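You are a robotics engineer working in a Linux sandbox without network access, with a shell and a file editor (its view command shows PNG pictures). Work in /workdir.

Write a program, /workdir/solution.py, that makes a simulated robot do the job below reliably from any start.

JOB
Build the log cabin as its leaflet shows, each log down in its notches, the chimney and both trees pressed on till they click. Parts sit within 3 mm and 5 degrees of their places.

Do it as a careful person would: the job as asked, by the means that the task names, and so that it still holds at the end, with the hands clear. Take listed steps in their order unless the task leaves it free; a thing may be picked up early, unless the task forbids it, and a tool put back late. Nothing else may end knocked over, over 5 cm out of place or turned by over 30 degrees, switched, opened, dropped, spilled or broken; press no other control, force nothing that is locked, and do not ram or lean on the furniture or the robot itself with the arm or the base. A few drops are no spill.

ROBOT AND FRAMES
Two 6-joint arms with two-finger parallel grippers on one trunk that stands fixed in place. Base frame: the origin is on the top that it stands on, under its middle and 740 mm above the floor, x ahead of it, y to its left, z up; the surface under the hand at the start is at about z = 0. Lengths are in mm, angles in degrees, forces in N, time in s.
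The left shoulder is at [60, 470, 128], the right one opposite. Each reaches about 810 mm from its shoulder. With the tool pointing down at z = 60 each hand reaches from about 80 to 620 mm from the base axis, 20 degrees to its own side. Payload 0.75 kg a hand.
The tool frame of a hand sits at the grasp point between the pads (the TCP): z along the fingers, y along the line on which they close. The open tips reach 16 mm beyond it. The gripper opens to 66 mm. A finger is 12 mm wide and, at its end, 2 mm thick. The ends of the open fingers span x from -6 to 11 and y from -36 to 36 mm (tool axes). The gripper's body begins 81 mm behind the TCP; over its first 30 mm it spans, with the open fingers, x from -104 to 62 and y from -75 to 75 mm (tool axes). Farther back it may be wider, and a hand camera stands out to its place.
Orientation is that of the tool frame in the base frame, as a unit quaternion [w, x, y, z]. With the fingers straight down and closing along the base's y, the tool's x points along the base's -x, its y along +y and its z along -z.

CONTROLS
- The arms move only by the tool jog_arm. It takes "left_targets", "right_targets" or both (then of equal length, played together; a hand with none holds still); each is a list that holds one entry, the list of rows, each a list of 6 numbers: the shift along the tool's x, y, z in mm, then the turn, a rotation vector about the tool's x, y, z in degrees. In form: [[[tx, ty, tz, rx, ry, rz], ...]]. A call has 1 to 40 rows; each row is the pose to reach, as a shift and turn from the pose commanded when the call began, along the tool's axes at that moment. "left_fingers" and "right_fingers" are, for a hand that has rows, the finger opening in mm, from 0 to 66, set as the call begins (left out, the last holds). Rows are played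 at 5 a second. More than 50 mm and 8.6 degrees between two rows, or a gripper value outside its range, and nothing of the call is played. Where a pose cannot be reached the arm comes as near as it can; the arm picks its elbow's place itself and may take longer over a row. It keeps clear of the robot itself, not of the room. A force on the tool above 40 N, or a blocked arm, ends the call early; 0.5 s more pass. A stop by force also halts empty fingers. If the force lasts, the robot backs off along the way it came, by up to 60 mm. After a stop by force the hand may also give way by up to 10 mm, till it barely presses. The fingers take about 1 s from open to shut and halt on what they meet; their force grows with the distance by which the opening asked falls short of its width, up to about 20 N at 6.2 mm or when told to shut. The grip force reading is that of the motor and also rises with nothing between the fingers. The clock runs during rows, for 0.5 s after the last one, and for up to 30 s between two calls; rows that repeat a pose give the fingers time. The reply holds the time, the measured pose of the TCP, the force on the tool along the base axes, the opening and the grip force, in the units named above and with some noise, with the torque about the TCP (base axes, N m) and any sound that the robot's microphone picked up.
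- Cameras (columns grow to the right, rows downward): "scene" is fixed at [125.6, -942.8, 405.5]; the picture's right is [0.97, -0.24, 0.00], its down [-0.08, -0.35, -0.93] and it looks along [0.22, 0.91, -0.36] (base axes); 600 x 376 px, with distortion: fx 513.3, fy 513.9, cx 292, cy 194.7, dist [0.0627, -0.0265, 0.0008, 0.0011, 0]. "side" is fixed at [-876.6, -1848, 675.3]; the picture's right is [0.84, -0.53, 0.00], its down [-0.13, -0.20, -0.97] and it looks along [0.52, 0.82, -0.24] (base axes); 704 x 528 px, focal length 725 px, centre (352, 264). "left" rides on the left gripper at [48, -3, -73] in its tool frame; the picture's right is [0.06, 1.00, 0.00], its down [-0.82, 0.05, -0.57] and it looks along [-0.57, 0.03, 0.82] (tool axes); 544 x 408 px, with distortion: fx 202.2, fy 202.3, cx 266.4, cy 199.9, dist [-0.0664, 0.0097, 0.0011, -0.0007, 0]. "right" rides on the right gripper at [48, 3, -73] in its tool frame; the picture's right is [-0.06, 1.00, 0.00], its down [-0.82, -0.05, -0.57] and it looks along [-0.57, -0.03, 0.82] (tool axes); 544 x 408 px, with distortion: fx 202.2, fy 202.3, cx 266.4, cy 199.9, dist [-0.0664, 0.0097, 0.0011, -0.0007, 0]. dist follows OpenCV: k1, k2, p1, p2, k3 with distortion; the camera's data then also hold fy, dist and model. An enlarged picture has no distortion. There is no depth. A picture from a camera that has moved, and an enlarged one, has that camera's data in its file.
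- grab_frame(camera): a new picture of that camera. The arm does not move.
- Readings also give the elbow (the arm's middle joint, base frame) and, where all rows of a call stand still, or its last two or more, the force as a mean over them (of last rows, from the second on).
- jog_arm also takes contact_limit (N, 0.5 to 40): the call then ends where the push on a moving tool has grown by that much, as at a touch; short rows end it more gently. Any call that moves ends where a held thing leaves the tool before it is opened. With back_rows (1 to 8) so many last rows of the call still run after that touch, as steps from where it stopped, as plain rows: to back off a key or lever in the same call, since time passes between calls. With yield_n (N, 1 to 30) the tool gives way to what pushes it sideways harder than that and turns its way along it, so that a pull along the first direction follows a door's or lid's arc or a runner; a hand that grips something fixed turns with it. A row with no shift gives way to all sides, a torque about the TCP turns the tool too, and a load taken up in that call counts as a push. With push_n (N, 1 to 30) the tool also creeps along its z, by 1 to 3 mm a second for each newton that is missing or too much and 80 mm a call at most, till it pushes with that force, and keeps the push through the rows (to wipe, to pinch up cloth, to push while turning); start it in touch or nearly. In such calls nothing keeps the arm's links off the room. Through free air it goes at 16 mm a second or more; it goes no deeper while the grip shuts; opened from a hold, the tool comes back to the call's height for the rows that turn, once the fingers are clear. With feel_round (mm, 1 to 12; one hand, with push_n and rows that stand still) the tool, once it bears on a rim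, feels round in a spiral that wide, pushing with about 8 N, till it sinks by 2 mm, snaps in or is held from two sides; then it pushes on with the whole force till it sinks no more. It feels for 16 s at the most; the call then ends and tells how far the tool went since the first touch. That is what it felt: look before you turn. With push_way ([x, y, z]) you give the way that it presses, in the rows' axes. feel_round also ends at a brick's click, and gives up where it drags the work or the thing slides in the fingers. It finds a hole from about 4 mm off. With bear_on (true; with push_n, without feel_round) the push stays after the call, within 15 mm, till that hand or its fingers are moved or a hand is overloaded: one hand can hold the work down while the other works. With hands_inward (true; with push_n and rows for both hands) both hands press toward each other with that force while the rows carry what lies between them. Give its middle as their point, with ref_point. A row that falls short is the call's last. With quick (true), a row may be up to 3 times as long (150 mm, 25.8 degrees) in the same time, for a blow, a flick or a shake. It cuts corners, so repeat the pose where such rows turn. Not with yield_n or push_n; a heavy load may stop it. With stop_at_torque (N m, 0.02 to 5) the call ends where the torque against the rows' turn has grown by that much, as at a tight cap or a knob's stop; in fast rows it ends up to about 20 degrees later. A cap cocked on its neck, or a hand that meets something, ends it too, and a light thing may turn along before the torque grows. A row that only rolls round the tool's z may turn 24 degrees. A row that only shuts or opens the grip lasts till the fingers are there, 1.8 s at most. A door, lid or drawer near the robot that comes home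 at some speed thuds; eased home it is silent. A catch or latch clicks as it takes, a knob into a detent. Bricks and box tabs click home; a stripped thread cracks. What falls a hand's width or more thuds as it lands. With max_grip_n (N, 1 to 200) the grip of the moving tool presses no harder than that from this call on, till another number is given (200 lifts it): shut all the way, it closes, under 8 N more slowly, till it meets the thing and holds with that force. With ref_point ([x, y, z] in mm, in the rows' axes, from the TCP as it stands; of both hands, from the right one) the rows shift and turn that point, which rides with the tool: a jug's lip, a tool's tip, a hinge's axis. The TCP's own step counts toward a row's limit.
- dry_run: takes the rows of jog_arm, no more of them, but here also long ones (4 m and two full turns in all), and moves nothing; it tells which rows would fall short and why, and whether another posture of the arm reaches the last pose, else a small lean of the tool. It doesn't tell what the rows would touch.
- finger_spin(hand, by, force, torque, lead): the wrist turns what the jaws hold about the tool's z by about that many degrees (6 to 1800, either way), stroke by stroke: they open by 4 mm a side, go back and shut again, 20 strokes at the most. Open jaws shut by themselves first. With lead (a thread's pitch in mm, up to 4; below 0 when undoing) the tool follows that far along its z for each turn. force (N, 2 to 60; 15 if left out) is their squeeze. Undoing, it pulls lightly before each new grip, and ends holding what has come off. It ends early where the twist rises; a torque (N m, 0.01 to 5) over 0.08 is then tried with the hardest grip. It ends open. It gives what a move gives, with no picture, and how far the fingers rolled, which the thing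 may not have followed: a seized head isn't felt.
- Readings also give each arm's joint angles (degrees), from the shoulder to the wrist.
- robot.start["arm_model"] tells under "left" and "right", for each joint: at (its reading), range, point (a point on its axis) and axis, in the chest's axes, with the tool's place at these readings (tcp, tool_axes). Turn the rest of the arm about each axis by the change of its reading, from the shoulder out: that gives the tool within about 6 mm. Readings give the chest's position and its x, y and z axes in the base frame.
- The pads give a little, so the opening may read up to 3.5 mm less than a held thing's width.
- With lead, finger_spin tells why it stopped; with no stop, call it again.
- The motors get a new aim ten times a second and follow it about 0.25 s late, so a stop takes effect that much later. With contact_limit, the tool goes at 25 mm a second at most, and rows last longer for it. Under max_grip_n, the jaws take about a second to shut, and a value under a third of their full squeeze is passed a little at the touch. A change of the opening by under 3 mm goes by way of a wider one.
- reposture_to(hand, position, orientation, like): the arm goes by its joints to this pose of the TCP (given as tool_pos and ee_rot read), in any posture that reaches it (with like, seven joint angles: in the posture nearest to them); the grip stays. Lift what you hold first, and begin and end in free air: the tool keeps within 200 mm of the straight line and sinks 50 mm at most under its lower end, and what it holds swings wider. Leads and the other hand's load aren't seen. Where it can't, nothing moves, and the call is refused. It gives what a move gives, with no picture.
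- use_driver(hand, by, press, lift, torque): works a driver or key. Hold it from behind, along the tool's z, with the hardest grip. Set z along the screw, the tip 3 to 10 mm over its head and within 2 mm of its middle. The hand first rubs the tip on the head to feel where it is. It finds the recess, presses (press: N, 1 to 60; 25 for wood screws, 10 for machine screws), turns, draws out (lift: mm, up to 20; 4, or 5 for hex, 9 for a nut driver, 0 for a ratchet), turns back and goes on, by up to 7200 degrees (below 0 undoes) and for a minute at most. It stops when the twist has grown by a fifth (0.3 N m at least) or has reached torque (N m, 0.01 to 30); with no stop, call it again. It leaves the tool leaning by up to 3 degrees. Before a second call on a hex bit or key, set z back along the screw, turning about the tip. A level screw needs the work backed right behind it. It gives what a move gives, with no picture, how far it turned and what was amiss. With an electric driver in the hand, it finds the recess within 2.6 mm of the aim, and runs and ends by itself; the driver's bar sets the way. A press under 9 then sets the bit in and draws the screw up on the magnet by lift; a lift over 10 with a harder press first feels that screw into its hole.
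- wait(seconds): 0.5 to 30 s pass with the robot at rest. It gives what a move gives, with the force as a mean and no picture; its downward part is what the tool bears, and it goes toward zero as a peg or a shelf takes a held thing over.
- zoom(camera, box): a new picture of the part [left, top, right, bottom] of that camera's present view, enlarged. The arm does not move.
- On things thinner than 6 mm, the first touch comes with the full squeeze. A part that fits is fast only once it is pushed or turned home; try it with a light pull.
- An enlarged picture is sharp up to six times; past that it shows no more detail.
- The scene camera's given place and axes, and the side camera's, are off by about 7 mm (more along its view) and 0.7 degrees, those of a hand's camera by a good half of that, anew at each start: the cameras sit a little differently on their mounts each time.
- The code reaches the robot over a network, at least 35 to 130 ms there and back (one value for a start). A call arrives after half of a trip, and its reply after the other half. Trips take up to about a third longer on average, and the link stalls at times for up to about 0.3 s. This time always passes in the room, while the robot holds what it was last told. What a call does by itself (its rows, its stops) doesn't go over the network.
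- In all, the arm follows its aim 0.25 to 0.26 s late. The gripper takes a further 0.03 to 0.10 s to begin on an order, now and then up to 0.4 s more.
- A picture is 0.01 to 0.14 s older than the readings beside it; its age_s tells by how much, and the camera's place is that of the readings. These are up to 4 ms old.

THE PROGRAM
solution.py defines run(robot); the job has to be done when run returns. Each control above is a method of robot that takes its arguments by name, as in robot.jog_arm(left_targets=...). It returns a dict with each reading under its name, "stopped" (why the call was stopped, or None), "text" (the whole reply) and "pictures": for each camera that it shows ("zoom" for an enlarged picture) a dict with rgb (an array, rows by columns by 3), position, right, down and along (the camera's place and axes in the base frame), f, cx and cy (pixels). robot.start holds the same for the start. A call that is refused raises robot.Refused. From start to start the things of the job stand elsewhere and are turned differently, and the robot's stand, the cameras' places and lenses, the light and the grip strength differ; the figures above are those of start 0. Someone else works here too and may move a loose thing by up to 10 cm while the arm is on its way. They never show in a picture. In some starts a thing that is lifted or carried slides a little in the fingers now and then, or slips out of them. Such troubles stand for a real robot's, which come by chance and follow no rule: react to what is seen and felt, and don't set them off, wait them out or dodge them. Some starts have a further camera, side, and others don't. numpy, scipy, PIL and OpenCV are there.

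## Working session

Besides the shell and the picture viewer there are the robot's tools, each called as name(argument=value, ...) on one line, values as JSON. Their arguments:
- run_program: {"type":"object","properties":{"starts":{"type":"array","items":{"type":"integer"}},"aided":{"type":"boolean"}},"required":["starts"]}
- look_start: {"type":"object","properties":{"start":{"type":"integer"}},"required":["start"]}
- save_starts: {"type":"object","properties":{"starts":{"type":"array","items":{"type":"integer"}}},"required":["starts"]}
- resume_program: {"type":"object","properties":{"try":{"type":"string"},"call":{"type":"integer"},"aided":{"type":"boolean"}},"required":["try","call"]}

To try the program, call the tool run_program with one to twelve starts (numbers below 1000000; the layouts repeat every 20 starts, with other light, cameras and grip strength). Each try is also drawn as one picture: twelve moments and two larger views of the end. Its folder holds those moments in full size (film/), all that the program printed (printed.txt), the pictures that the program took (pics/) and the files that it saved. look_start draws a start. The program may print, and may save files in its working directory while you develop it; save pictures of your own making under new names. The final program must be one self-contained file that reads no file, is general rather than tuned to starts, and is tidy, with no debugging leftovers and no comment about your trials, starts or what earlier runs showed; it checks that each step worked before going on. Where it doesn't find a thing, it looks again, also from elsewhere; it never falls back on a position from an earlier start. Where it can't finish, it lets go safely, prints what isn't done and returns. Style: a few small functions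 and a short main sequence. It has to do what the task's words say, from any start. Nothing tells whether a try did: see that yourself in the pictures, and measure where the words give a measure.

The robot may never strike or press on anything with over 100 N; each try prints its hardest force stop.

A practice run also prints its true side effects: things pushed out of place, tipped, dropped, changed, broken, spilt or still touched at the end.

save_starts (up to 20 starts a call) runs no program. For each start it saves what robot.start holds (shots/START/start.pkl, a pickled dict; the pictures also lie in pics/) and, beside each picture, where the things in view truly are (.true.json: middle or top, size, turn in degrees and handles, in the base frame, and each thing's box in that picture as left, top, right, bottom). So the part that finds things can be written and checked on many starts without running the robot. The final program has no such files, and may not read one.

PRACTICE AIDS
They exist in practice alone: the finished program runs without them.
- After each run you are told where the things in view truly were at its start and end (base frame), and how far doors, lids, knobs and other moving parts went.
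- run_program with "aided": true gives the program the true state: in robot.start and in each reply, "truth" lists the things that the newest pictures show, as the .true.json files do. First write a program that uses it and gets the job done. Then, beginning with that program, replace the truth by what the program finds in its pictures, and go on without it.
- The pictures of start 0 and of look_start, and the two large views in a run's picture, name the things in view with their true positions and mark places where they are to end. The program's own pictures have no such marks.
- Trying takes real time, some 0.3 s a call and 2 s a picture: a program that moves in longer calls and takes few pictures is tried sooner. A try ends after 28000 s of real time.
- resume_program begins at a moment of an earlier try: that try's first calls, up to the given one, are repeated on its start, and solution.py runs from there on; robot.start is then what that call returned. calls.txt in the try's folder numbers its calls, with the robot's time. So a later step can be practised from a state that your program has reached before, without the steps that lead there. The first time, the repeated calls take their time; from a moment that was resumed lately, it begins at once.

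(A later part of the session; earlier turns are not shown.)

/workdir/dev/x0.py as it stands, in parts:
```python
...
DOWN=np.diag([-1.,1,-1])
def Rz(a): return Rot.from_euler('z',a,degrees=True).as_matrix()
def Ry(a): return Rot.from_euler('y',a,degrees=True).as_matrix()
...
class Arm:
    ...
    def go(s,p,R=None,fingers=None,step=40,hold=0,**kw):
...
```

run_program(starts=[0], aided=true)

```text
start 0: the program ran to its end; ended at 4 s after 7 calls; force stops 0; side effects: none; picture: runs/002_start0/film.png
truly, at the start (base frame, mm): cabin base middle [328.0, 45.0, 15.0], turned -96.0 degrees; long log middle [221.0, 298.0, 21.0], turned -86.0 degrees; long log middle [274.0, 301.0, 21.0], turned -86.0 degrees; short log middle [210.0, 478.0, 21.0], turned -86.0 degrees; short log middle [263.0, 481.0, 21.0], turned -86.0 degrees; long log middle [327.0, 305.0, 21.0], turned -86.0 degrees; long log middle [380.0, 308.0, 21.0], turned -86.0 degrees; short log middle [315.0, 484.0, 21.0], turned -86.0 degrees; short log middle [368.0, 488.0, 21.0], turned -86.0 degrees; long log middle [433.0, 311.0, 21.0], turned -86.0 degrees; long log middle [486.0, 315.0, 21.0], turned -86.0 degrees; gable middle [429.0, 491.0, 37.0], turned -86.0 degrees; gable middle [470.0, -240.0, 37.0], turned -104.0 degrees; ridge pole middle [430.0, -405.0, 16.0], turned -104.0 degrees; cabin door panel middle [338.0, -188.0, 35.0], turned -104.0 degrees; cabin roof middle [309.0, -371.0, 46.0], turned -104.0 degrees
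truly, at the end (base frame, mm): cabin base middle [328.0, 45.0, 15.0], turned -96.0 degrees; long log middle [221.0, 298.0, 21.0], turned -86.0 degrees; long log middle [274.0, 301.0, 21.0], turned -86.0 degrees; short log middle [210.0, 478.0, 21.0], turned -86.0 degrees; short log middle [263.0, 481.0, 21.0], turned -86.0 degrees; long log middle [327.0, 305.0, 21.0], turned -86.0 degrees; long log middle [380.0, 308.0, 21.0], turned -86.0 degrees; short log middle [315.0, 484.0, 21.0], turned -86.0 degrees; short log middle [368.0, 488.0, 21.0], turned -86.0 degrees; long log middle [433.0, 311.0, 21.0], turned -86.0 degrees; long log middle [486.0, 315.0, 21.0], turned -86.0 degrees; gable middle [429.0, 491.0, 37.0], turned -86.0 degrees; gable middle [470.0, -240.0, 37.0], turned -104.0 degrees; ridge pole middle [430.0, -405.0, 16.0], turned -104.0 degrees; cabin door panel middle [338.0, -188.0, 35.0], turned -104.0 degrees; cabin roof middle [309.0, -371.0, 46.0], turned -104.0 degrees
': (410, 544, 3)}
1.99 times; it has an f, cx and cy of its own
{'position': array([ 125.6, -942.8,  405.5]), 'right': array([ 0.9716, -0.2366,  0.    ]), 'down': array([-0.0843, -0.3461, -0.9344]), 'along': array([ 0.2211,  0.9079, -0.3562]), 'f': 1022.6, 'cx': 18.4, 'cy': 286.4, 'age_s': 0.109, 'rgb': (377, 600, 3)}
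[{'name': 'cabin base', 'centre': [328.0, 45.0, 15.0], 'size': [220.0, 200.0, 30.0], 'yaw': -96.0, 'tilt': 0, 'foot_top_z': [0.0, 30.0]}, {'name': 'long log', 'centre': [221.0, 298.0, 21.0], 'size': [170.0, 22.0, 24.0], 'yaw': -86.0, 'tilt': 0, 'foot_top_z': [9.0, 33.0]}, {'name': 'long log', 'centre': [274.0, 301.0, 21.0], 'size': [170.0, 22.0, 24.0], 'yaw': -86.0, 'tilt': 0, 'foot_top_z': [9.0, 33.0]}, {'name': 'short log', 'centre': [210.0, 478.0, 21.0], 'size': [125.0, 22.0, 24.0], 'yaw': -86.0, 'tilt': 0, 'foot_top_z': [9.0, 33.0]}, {'name': 'short log', 'centre': [263.0, 481.0, 21.0], 'size': [125.0, 22.0, 24.0], 'yaw': -86.0, 'tilt': 0, 'foot_top_z': [9.0, 33.0]}, {'name': 'long log', 'centre': [327.0, 305.0, 21.0], 'size': [170.0, 22.0, 24.0], 'yaw': -86.0, 'tilt': 0, 'foot_top_z': [9.0, 33.0]}, {'name': 'long log', 'centre': [380.0, 308.0, 21.0], 'size': [170.0, 22.0, 24.0], 'yaw': -86.0, 'tilt': 0, 'foot_top_z': [9.0, 33.0]}, {'name': 'short log', 'centre': [315.0, 484.0, 21.0], 'size': [125.0, 22.0, 24.0], 'yaw': -86.0, 'tilt': 0, 'foot_top_z': [9.0, 33.0]}, {'name': 'short log', 'centre': [368.0, 488.0, 21.0], 'size': [125.0, 22.0, 24.0], 'yaw': -86.0, 'tilt': 0, 'foot_top_z': [9.0, 33.0]}, {'name': 'long log', 'centre': [433.0, 311.0, 21.0], 'size': [170.0, 22.0, 24.0], 'yaw': -86.0, 'tilt': 0, 'foot_top_z': [9.0, 33.0]}, {'name': 'long log', 'centre': [486.0, 315.0, 21.0], 'size': [170.0, 22.0, 24.0], 'yaw': -86.0, 'tilt': 0, 'foot_top_z': [9.0, 33.0]}, {'name': 'gable', 'centre': [429.0, 491.0, 37.0], 'size': [125.0, 22.0, 55.0], 'yaw': -86.0, 'tilt': 0, 'foot_top_z': [9.0, 64.0]}, {'name': 'gable', 'centre': [470.0, -240.0, 37.0], 'size': [125.0, 22.0, 55.0], 'yaw': -104.0, 'tilt': 0, 'foot_top_z': [9.0, 64.0]}, {'name': 'ridge pole', 'centre': [430.0, -405.0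, 16.0], 'size': [158.0, 14.0, 14.0], 'yaw': -104.0, 'tilt': 0, 'foot_top_z': [9.0, 23.0]}, {'name': 'cabin door panel', 'centre': [338.0, -188.0, 35.0], 'size': [34.0, 8.0, 52.0], 'yaw': -104.0, 'tilt': 0, 'foot_top_z': [9.0, 61.0]}, {'name': 'cabin roof', 'centre': [309.0, -371.0, 46.0], 'size': [180.0, 140.0, 74.0], 'yaw': -104.0, 'tilt': 0, 'foot_top_z': [9.0, 83.0]}]
```

```bash
cd /workdir/runs/002_start0; ls -R . | head -60; cut -c1-400 printed.txt; cat calls.txt | cut -c1-200
```

```text
.:
calls.txt
film
film.png
pics
printed.txt
solution.py

./film:
00_0s.png
01_0s.png
02_0s.png
03_0s.png
04_0s.png
05_0s.png
06_4s.png
07_4s.png
08_4s.png
09_4s.png
10_4s.png
11_4s.png

./pics:
000_left.json
000_left.png
000_right.json
000_right.png
000_scene.json
000_scene.png
000_side.json
000_side.png
003_right.json
003_right.png
005_right.json
005_right.png
006_zoom.json
006_zoom.png
007_zoom.json
007_zoom.png
/workdir/runs/002_start0 ['Refused', 'start']
left t 1.4 cmd [300. 330. 260.] err [ 1.8 -2.4 -1.1] [0.34 0.57 0.  ] F [7.7, -4.8, 5.5] w 66.0 None []
time_s: 1.4
left_tool_pos: [301.8, 327.6, 258.9]
left_ee_rot: [-0.005, 0.0, 1.0, 0.003]
left_force: [7.7, -4.8, 5.5]
left_wrist_torque: [0.21, 0.19, 0.05]
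left_width: 66.0
left_finger_force: 0.1
left_joint angles: [30.5, -14.2, 0.0, 99.4, 0.0, 95.6, 30.4]
left_elbow: [45.2, 476.4, 432.8]
right_tool_pos: [346.1, -74.7, 215.8]
right_ee_rot: [-0.004, -0.002, 1.0, -0.004]
right_force: [5.8, 8.8, 4.9]
right_wrist_torque: [-0.26, 0.09, -0.02]
right_width: 66.1
right_finger_force: 0.0
right_joint angles: [54.0, 28.4, 0.0, 51.7, 0.2, 100.6, 53.8]
right_elbow: [173.4, -312.3, 364.5]
left joints allow a turn about the tool's z of: [200.0, -140.0]
chest position: [-0.1, 0.2, 127.9]
chest axes: [[1.0, 0.0, 0.0], [0.0, 1.0, 0.0], [0.0, 0.0, 1.0]]
dict_keys(['stopped', 'text', 'time_s', 'left_tool_pos', 'left_ee_rot', 'left_force', 'left_wrist_torque', 'left_width', 'left_finger_force', 'left_joint angles', 'left_elbow', 'right_tool_pos', 'right_ee_rot', 'right_force', 'right_wrist_torque', 'right_width', 'right_finger_force', 'right_joint angles', 'right_elbow', "left joints allow a turn about the tool's z of", 'chest position', 'chest axe
right t 3.0 cmd [400.  20. 220.] err [-10.  -19.8   2.3] [0.22 4.13 0.05] F [0.6, 0.9, 3.8] w 66.1 None []
taken
dict_keys(['stopped', 'text', 'taken', 'truth', 'pictures'])
right t 3.8 cmd [420.  20. 300.] err [-27.6 -20.9 -75. ] [-0.18 17.85 -0.19] F [-1.6, -4.7, -0.6] w 66.1 None []
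1.65 times; it has an f, cx and cy of its own
{'position': array([320.3,   2. , 274.2]), 'right': array([0.0584, 0.9981, 0.0204]), 'down': array([ 0.5394, -0.0487,  0.8407]), 'along': array([ 0.8401, -0.0382, -0.5412]), 'f': 332.8, 'cx': 264.1, 'cy': 365.3, 'age_s': 0.105, 'rgb': (410, 544, 3)}
1.99 times; it has an f, cx and cy of its own
{'position': array([ 125.6, -942.8,  405.5]), 'right': array([ 0.9716, -0.2366,  0.    ]), 'down': array([-0.0843, -0.3461, -0.9344]), 'along': array([ 0.2211,  0.9079, -0.3562]), 'f': 1022.6, 'cx': 18.4, 'cy': 286.4, 'age_s': 0.109, 'rgb': (377, 600, 3)}
[{'name': 'cabin base', 'centre': [328.0, 45.0, 15.0], 'size': [220.0, 200.0, 30.0], 'yaw': -96.0, 'tilt': 0, 'foot_top_z': [0.0, 30.0]}, {'name': 'long log', 'centre': [221.0, 298.0, 21.0], 'size': [170.0, 22.0, 24.0], 'yaw': -86.0, 'tilt': 0, 'foot_top_z': [9.0, 33.0]}, {'name': 'long log', 'centre': [274.0, 301.0, 21.0], 'size': [170.0, 22.0, 24.0], 'yaw': -86.0, 'tilt': 0, 'foot_top_z': [9.0, 
1 1.4 s jog_arm
2 3.0 s jog_arm
3 3.0 s grab_frame
4 3.8 s jog_arm
5 3.9 s grab_frame
6 4.0 s zoom
7 4.0 s zoom
```

View /workdir/runs/002_start0/film.png

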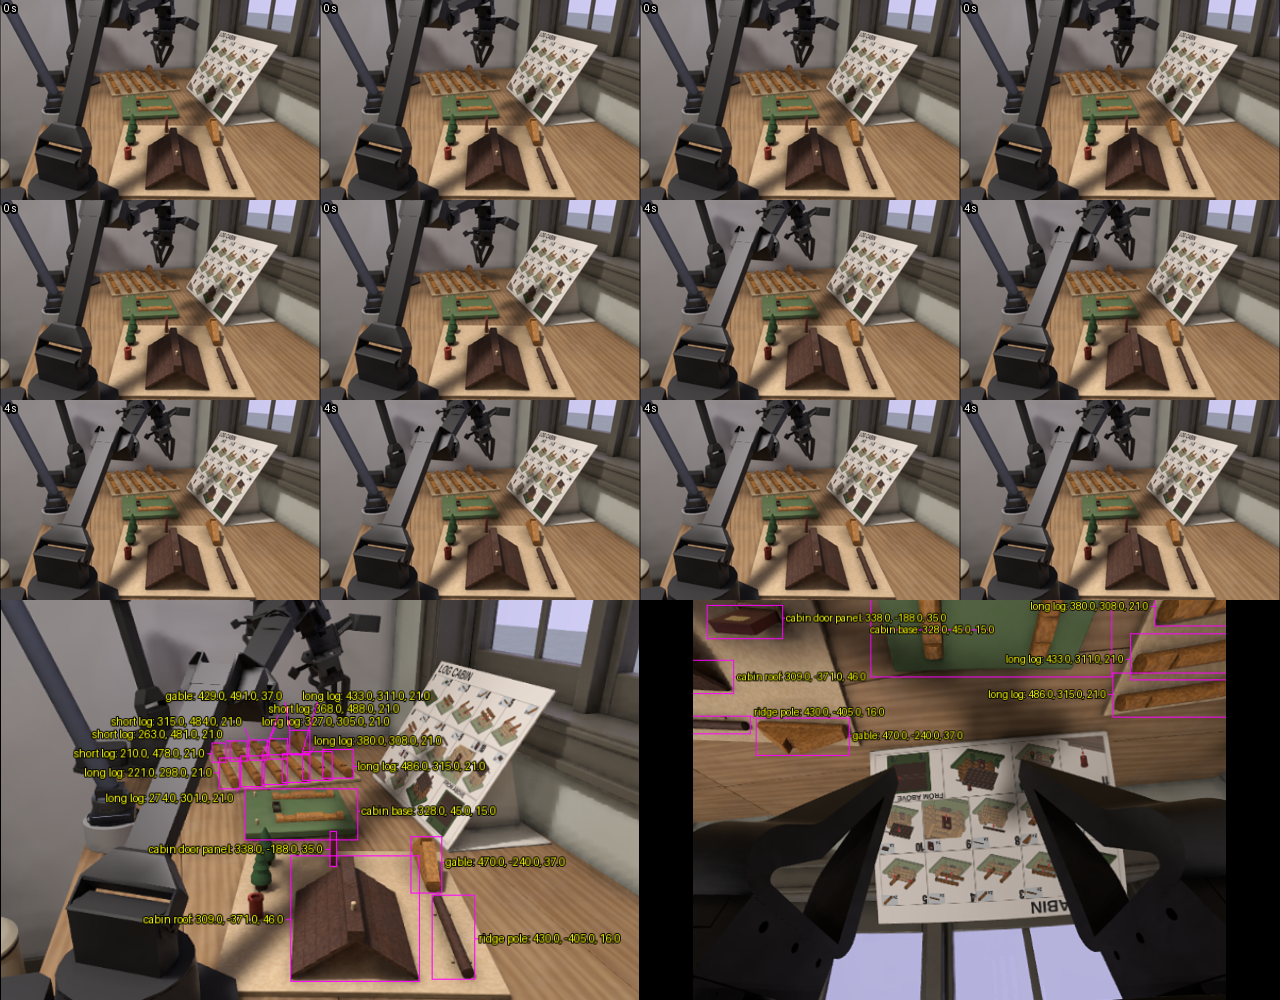

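```bash
cd /workdir; cat dev/x0.py > solution.py; cat >> solution.py <<'E'
def run(robot):
    L=Arm(robot,'left'); Rr=Arm(robot,'right')
    print(robot.dry_run(right_targets=[[[-50,90,0,0,0,0],[-50,90,0,0,-25,0],[-50,90,-80,0,0,0],[0,130,100,0,0,0],[-50,180,150,0,0,0]]])['text'])
    Rr.go([330,-300,215],DOWN)
    for y in (150,60,0):
        r=L.go([400,y,190],Ry(-20)@DOWN); print(r['text'][-400:])
        r=robot.grab_frame(camera='left')
        for b in ([190,120,350,240],[180,210,360,345]):
            r=robot.zoom(camera='left',box=b)
E
```

```text
(no output)
```

run_program(starts=[0], aided=true)

```text
start 0: the program ran to its end; ended at 6 s after 14 calls; force stops 0; side effects: none; picture: runs/003_start0/film.png
truly, at the start (base frame, mm): cabin base middle [328.0, 45.0, 15.0], turned -96.0 degrees; long log middle [221.0, 298.0, 21.0], turned -86.0 degrees; long log middle [274.0, 301.0, 21.0], turned -86.0 degrees; short log middle [210.0, 478.0, 21.0], turned -86.0 degrees; short log middle [263.0, 481.0, 21.0], turned -86.0 degrees; long log middle [327.0, 305.0, 21.0], turned -86.0 degrees; long log middle [380.0, 308.0, 21.0], turned -86.0 degrees; short log middle [315.0, 484.0, 21.0], turned -86.0 degrees; short log middle [368.0, 488.0, 21.0], turned -86.0 degrees; long log middle [433.0, 311.0, 21.0], turned -86.0 degrees; long log middle [486.0, 315.0, 21.0], turned -86.0 degrees; gable middle [429.0, 491.0, 37.0], turned -86.0 degrees; gable middle [470.0, -240.0, 37.0], turned -104.0 degrees; ridge pole middle [430.0, -405.0, 16.0], turned -104.0 degrees; cabin door panel middle [338.0, -188.0, 35.0], turned -104.0 degrees; cabin roof middle [309.0, -371.0, 46.0], turned -104.0 degrees
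truly, at the end (base frame, mm): cabin base middle [328.0, 45.0, 15.0], turned -96.0 degrees; long log middle [221.0, 298.0, 21.0], turned -86.0 degrees; long log middle [274.0, 301.0, 21.0], turned -86.0 degrees; short log middle [210.0, 478.0, 21.0], turned -86.0 degrees; short log middle [263.0, 481.0, 21.0], turned -86.0 degrees; long log middle [327.0, 305.0, 21.0], turned -86.0 degrees; long log middle [380.0, 308.0, 21.0], turned -86.0 degrees; short log middle [315.0, 484.0, 21.0], turned -86.0 degrees; short log middle [368.0, 488.0, 21.0], turned -86.0 degrees; long log middle [433.0, 311.0, 21.0], turned -86.0 degrees; long log middle [486.0, 315.0, 21.0], turned -86.0 degrees; gable middle [429.0, 491.0, 37.0], turned -86.0 degrees; gable middle [470.0, -240.0, 37.0], turned -104.0 degrees; ridge pole middle [430.0, -405.0, 16.0], turned -104.0 degrees; cabin door panel middle [338.0, -188.0, 35.0], turned -104.0 degrees; cabin roof middle [309.0, -371.0, 46.0], turned -104.0 degrees
right hand would fall short: row 1, 2, 3, 4, 5 (row 1: the arm is stretched; short by 61.0 mm and 0.0 degrees; no clear posture reaches the last pose from here)
right t 1.9 cmd [ 330. -300.  215.] err [ 1.6  1.7 -1.7] [0.   0.69 0.  ] F [9.5, 5.9, 4.3] w 66.1 None []
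left t 3.4 cmd [400. 150. 190.] err [-0.5 -1.3  4.6] [-0.13  0.08  0.09] F [0.2, 0.7, 2.9] w 66.0 None []
e_rot: [-0.006, 0.0, 1.0, 0.0]
right_force: [7.8, 7.0, 3.4]
right_wrist_torque: [-0.23, 0.24, 0.0]
right_width: 66.1
right_finger_force: 0.0
right_joint angles: [32.0, -6.9, 0.0, 100.8, 0.4, 86.8, 31.9]
right_elbow: [80.6, -454.8, 432.2]
left joints allow a turn about the tool's z of: [220.0, -120.0]
chest position: [-0.1, 0.2, 127.9]
chest axes: [[1.0, 0.0, 0.0], [0.0, 1.0, 0.0], [0.0, 0.0, 1.0]]
left t 4.8 cmd [400.  60. 190.] err [0.6 1.2 0.7] [ 0.13 -0.04 -0.09] F [-9.1, 14.1, -4.9] w 66.0 None []
e_rot: [-0.006, 0.0, 1.0, 0.0]
right_force: [8.2, 6.3, 3.2]
right_wrist_torque: [-0.18, 0.19, 0.0]
right_width: 66.1
right_finger_force: 0.0
right_joint angles: [32.0, -6.9, 0.0, 100.8, 0.4, 86.7, 31.9]
right_elbow: [80.6, -454.8, 432.2]
left joints allow a turn about the tool's z of: [230.0, -110.0]
chest position: [-0.1, 0.2, 127.9]
chest axes: [[1.0, 0.0, 0.0], [0.0, 1.0, 0.0], [0.0, 0.0, 1.0]]
left t 6.0 cmd [400.   0. 190.] err [1.3 0.3 1.7] [ 0.23 -0.04  0.04] F [-9.3, 17.5, -6.5] w 66.0 None []
e_rot: [-0.006, 0.0, 1.0, 0.0]
right_force: [8.8, 5.8, 2.8]
right_wrist_torque: [-0.16, 0.19, 0.0]
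right_width: 66.1
right_finger_force: 0.2
right_joint angles: [31.9, -6.9, 0.0, 100.9, 0.4, 86.7, 31.9]
right_elbow: [78.3, -456.5, 434.0]
left joints allow a turn about the tool's z of: [230.0, -110.0]
chest position: [-0.1, 0.2, 127.9]
chest axes: [[1.0, 0.0, 0.0], [0.0, 1.0, 0.0], [0.0, 0.0, 1.0]]
```

```bash
cd /workdir; cat > dev/mont.py <<'E'
import sys, cv2, numpy as np
def mont(ims, cols, out, scale=1.0):
    h=max(i.shape[0] for i in ims); w=max(i.shape[1] for i in ims)
    ims=[cv2.copyMakeBorder(i,0,h-i.shape[0],0,w-i.shape[1],cv2.BORDER_CONSTANT) for i in ims]
    while len(ims)%cols: ims.append(np.zeros_like(ims[0]))
    m=np.vstack([np.hstack(ims[i:i+cols]) for i in range(0,len(ims),cols)])
    if scale!=1: m=cv2.resize(m,None,fx=scale,fy=scale,interpolation=cv2.INTER_AREA if scale<1 else cv2.INTER_CUBIC)
    cv2.imwrite(out,m)
if __name__=='__main__':
    cols=int(sys.argv[1]); scale=float(sys.argv[2]); fs=sys.argv[3:]; flip=fs[0]=='flip'
    if flip: fs=fs[1:]
    ims=[cv2.imread(f) for f in fs]
    if flip: ims=[i[::-1,::-1].copy() for i in ims]
    for i,f in zip(ims,fs): cv2.putText(i,f.split('/')[-1][:-4],(3,14),0,.5,(0,255,255),1)
    mont(ims,cols,'/tmp/m.png',scale)
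E
python3 dev/mont.py 3 1 flip $(ls runs/003_start0/pics/*.png | grep -v 000_)
```

```text
(no output)
```

View /tmp/m.png

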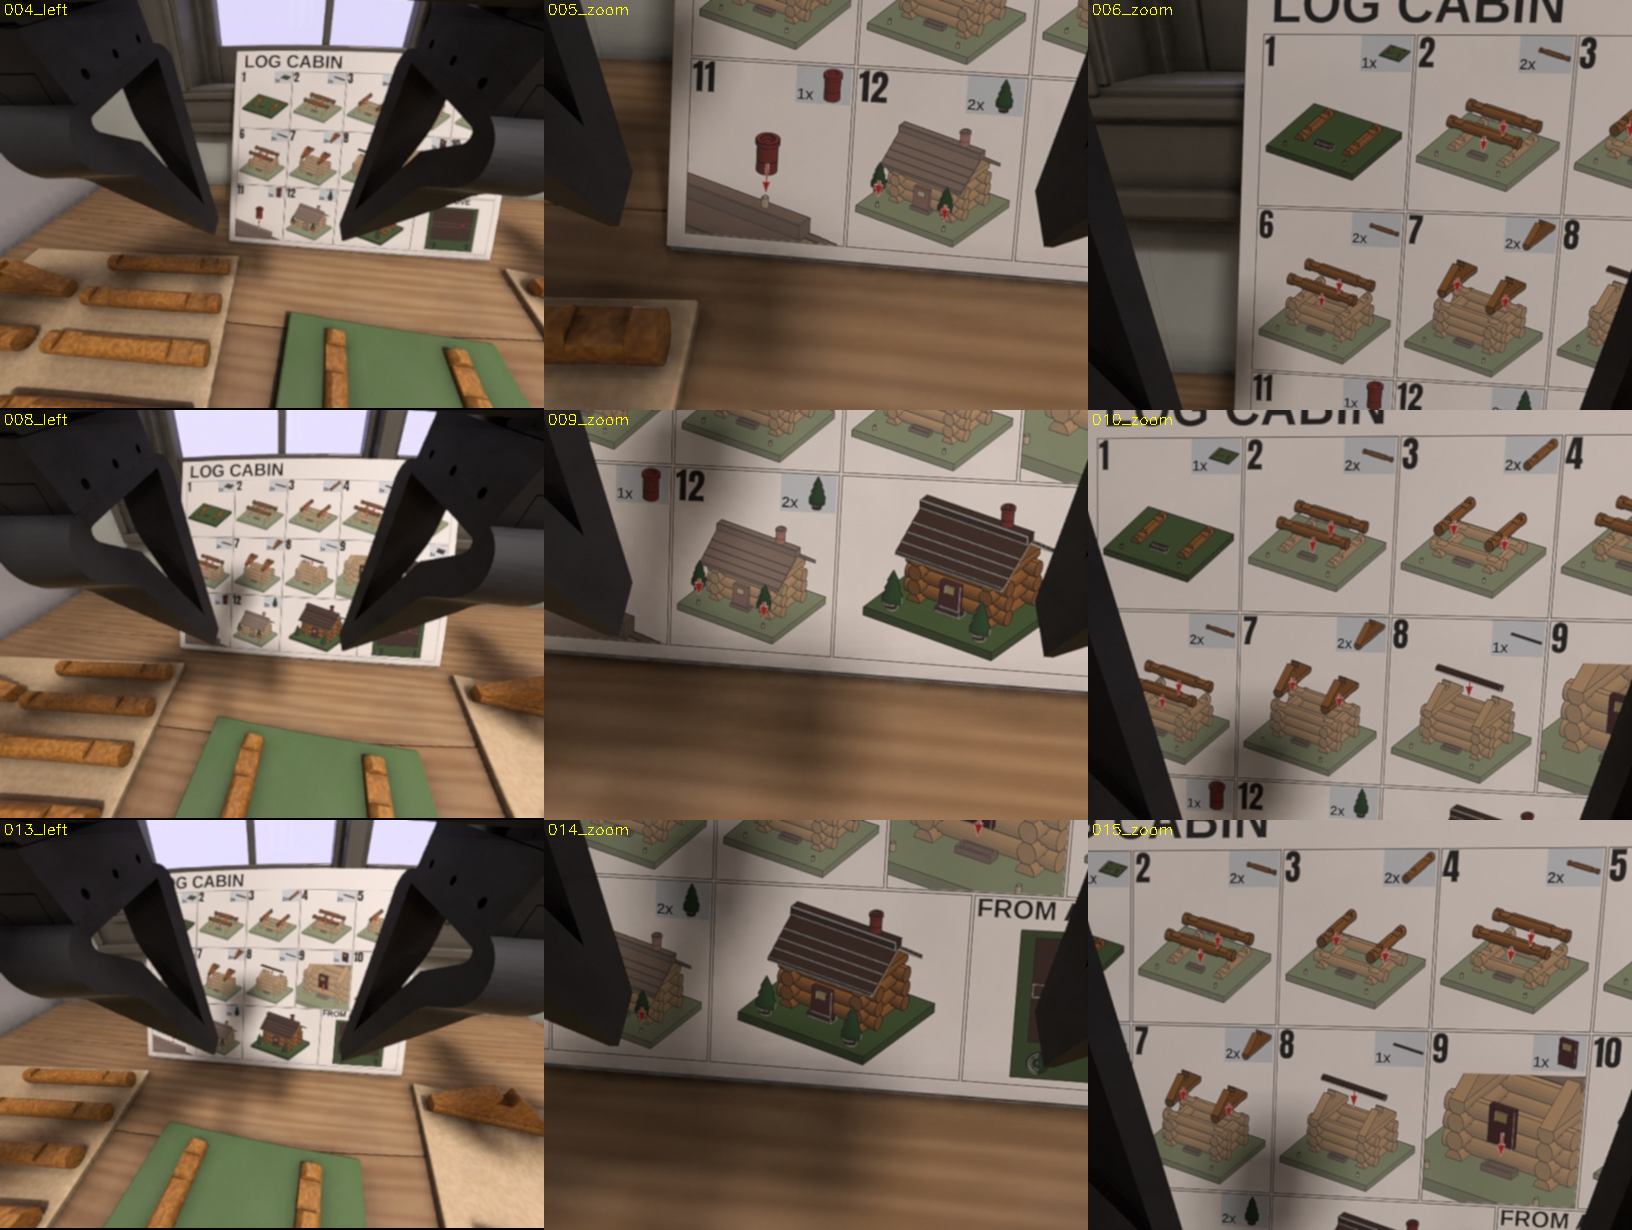

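```bash
cd /workdir; df -h . | tail -1; cat >> dev/x0.py <<'E'
import cv2
class Rec:
    def __init__(s,robot):
        s._r=robot; s.start=robot.start; s.Refused=robot.Refused; s.f=open('log.pkl','wb'); s.put('start',{},robot.start)
    def put(s,name,kw,r):
        q=dict(r); q['pictures']={k:dict(v,rgb=cv2.imencode('.png',v['rgb'])[1]) for k,v in r.get('pictures',{}).items()}
        pickle.dump((name,kw,q),s.f); s.f.flush()
    def __getattr__(s,name):
        def call(**kw):
            r=getattr(s._r,name)(**kw); s.put(name,kw,r); return r
        return call
def proj(pic,P):
    M=np.array([pic['right'],pic['down'],pic['along']]); c=(np.atleast_2d(P)-pic['position'])@M.T
    K=np.array([[pic['f'],0,pic['cx']],[0,pic.get('fy',pic['f']),pic['cy']],[0,0,1]])
    return cv2.projectPoints(c,np.zeros(3),np.zeros(3),K,np.array(pic.get('dist',np.zeros(5)),float))[0][:,0],c[:,2]
def zoom_at(robot,cam,pic,P,size):
    (u,v),d=[a[0] for a in proj(pic,np.array(P,float))]
    h=max(size/d*pic['f']/2,40); H,W=pic['rgb'].shape[:2]
    b=[max(0,u-h),max(0,v-h*H/W),min(W,u+h),min(H,v+h*H/W)]
    try: return robot.zoom(camera=cam,box=[int(x) for x in b])
    except robot.Refused as e: print('refused',e,b)
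def grab(robot,cam): return robot.grab_frame(camera=cam)['pictures'][cam]
E
cat dev/x0.py > solution.py; cat >> solution.py <<'E'
import time
def run(robot):
    robot=Rec(robot); t0=time.time()
    L=Arm(robot,'left'); Rr=Arm(robot,'right')
    def view(A,p,R,items):
        A.go(p,R,hold=2); pic=grab(robot,A.side)
        for P,s in items: zoom_at(robot,A.side,pic,P,s)
    sc=robot.start['pictures']['scene']
    for P,s in [([290,-450,46],170),([300,-410,70],90),([415,-460,16],80),([185,-300,30],120)]: zoom_at(robot,'scene',sc,P,s)
    view(Rr,[300,-200,150],DOWN,[([338,-188,35],90),([470,-240,37],150)])
    view(Rr,[400,-230,130],DOWN,[([470,-240,37],150)])
    view(Rr,[170,-200,150],DOWN,[([200,-160,35],100),([190,-230,35],100),([338,-188,35],90),([470,-240,37],150)])
    view(Rr,[300,-330,215],DOWN,[([309,-371,46],220)])
    view(L,[230,300,130],DOWN,[([221,298,21],190),([225,238,21],70)])
    view(L,[110,280,70],DOWN,[([221,298,21],190),([225,238,21],70)])
    view(L,[130,240,70],DOWN,[([225,238,21],70)])
    view(L,[250,45,130],DOWN,[([328,45,15],250),([290,50,20],70)])
    view(L,[170,120,70],DOWN,[([255,125,20],50)])
    view(L,[330,190,80],Rz(-96)@DOWN,[([350,105,20],150),([315,105,20],70),([290,50,20],70)])
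    print(time.time()-t0)
E
```

```text
/dev/vda        252G  1.5G   80G   2% /
```

run_program(starts=[0], aided=true)

```text
start 0: the program ran to its end; ended at 23 s after 43 calls; force stops 0; side effects: none; picture: runs/004_start0/film.png
truly, at the start (base frame, mm): cabin base middle [328.0, 45.0, 15.0], turned -96.0 degrees; long log middle [221.0, 298.0, 21.0], turned -86.0 degrees; long log middle [274.0, 301.0, 21.0], turned -86.0 degrees; short log middle [210.0, 478.0, 21.0], turned -86.0 degrees; short log middle [263.0, 481.0, 21.0], turned -86.0 degrees; long log middle [327.0, 305.0, 21.0], turned -86.0 degrees; long log middle [380.0, 308.0, 21.0], turned -86.0 degrees; short log middle [315.0, 484.0, 21.0], turned -86.0 degrees; short log middle [368.0, 488.0, 21.0], turned -86.0 degrees; long log middle [433.0, 311.0, 21.0], turned -86.0 degrees; long log middle [486.0, 315.0, 21.0], turned -86.0 degrees; gable middle [429.0, 491.0, 37.0], turned -86.0 degrees; gable middle [470.0, -240.0, 37.0], turned -104.0 degrees; ridge pole middle [430.0, -405.0, 16.0], turned -104.0 degrees; cabin door panel middle [338.0, -188.0, 35.0], turned -104.0 degrees; cabin roof middle [309.0, -371.0, 46.0], turned -104.0 degrees
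truly, at the end (base frame, mm): cabin base middle [328.0, 45.0, 15.0], turned -96.0 degrees; long log middle [221.0, 298.0, 21.0], turned -86.0 degrees; long log middle [274.0, 301.0, 21.0], turned -86.0 degrees; short log middle [210.0, 478.0, 21.0], turned -86.0 degrees; short log middle [263.0, 481.0, 21.0], turned -86.0 degrees; long log middle [327.0, 305.0, 21.0], turned -86.0 degrees; long log middle [380.0, 308.0, 21.0], turned -86.0 degrees; short log middle [315.0, 484.0, 21.0], turned -86.0 degrees; short log middle [368.0, 488.0, 21.0], turned -86.0 degrees; long log middle [433.0, 311.0, 21.0], turned -86.0 degrees; long log middle [486.0, 315.0, 21.0], turned -86.0 degrees; gable middle [429.0, 491.0, 37.0], turned -86.0 degrees; gable middle [470.0, -240.0, 37.0], turned -104.0 degrees; ridge pole middle [430.0, -405.0, 16.0], turned -104.0 degrees; cabin door panel middle [338.0, -188.0, 35.0], turned -104.0 degrees; cabin roof middle [309.0, -371.0, 46.0], turned -104.0 degrees
right t 2.2 cmd [ 300. -200.  150.] err [-0.2  1.7 -2.9] [-0.69  0.57 -0.34] F [8.7, 11.2, 1.2] w 66.1 None []
right t 4.1 cmd [ 400. -230.  130.] err [-3.5 -3.   3.1] [ 0.23 -0.11 -0.23] F [-10.8, -6.3, -2.4] w 66.1 None []
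right t 6.4 cmd [ 170. -200.  150.] err [0.2 2.7 0. ] [-0.11 -0.11 -0.11] F [3.7, 10.1, 0.6] w 66.1 None []
right t 8.8 cmd [ 300. -330.  215.] err [-4.8  0.7 -0.8] [ 0.46  0.11 -0.23] F [-5.2, -2.4, -8.1] w 66.1 None []
left t 11.0 cmd [230. 300. 130.] err [ 2.  -1.9  0.3] [0.57 0.46 0.  ] F [6.0, -8.3, 2.5] w 66.0 None []
left t 13.0 cmd [110. 280.  70.] err [ 2.7 -1.1  1. ] [ 0.34 -0.34  0.  ] F [2.9, -6.2, 1.1] w 66.0 None []
left t 14.7 cmd [130. 240.  70.] err [0.6 2.3 1.3] [ 0.34 -0.34  0.  ] F [-3.4, 8.5, -0.1] w 66.0 None []
left t 17.0 cmd [250.  45. 130.] err [-0.7  2.   0.8] [ 0.34 -0.46 -0.11] F [-5.8, 13.7, -4.8] w 66.0 None []
left t 19.0 cmd [170. 120.  70.] err [ 2.8  0.4 -7. ] [1.49 0.11 0.  ] F [4.9, -11.9, -0.7] w 66.0 None []
left t 22.6 cmd [330. 190.  80.] err [-2.1  1.3  2.1] [-0.34 -0.31 -0.16] F [-8.2, 7.2, -1.5] w 66.0 None []
39.975486278533936
```

```bash
cd /workdir; F=($(ls runs/004_start0/pics/*.png | grep -v 000_)); echo ${#F[@]}; python3 dev/mont.py 2 1 ${F[@]:0:4}; cp /tmp/m.png /tmp/m1.png;  python3 dev/mont.py 4 0.9 flip ${F[@]:4:12}; cp /tmp/m.png /tmp/m2.png; python3 dev/mont.py 3 1 flip ${F[@]:16:8}; cp /tmp/m.png /tmp/m3.png; python3 dev/mont.py 3 1 flip ${F[@]:24:9}; cp /tmp/m.png /tmp/m4.png
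```

```text
33
```

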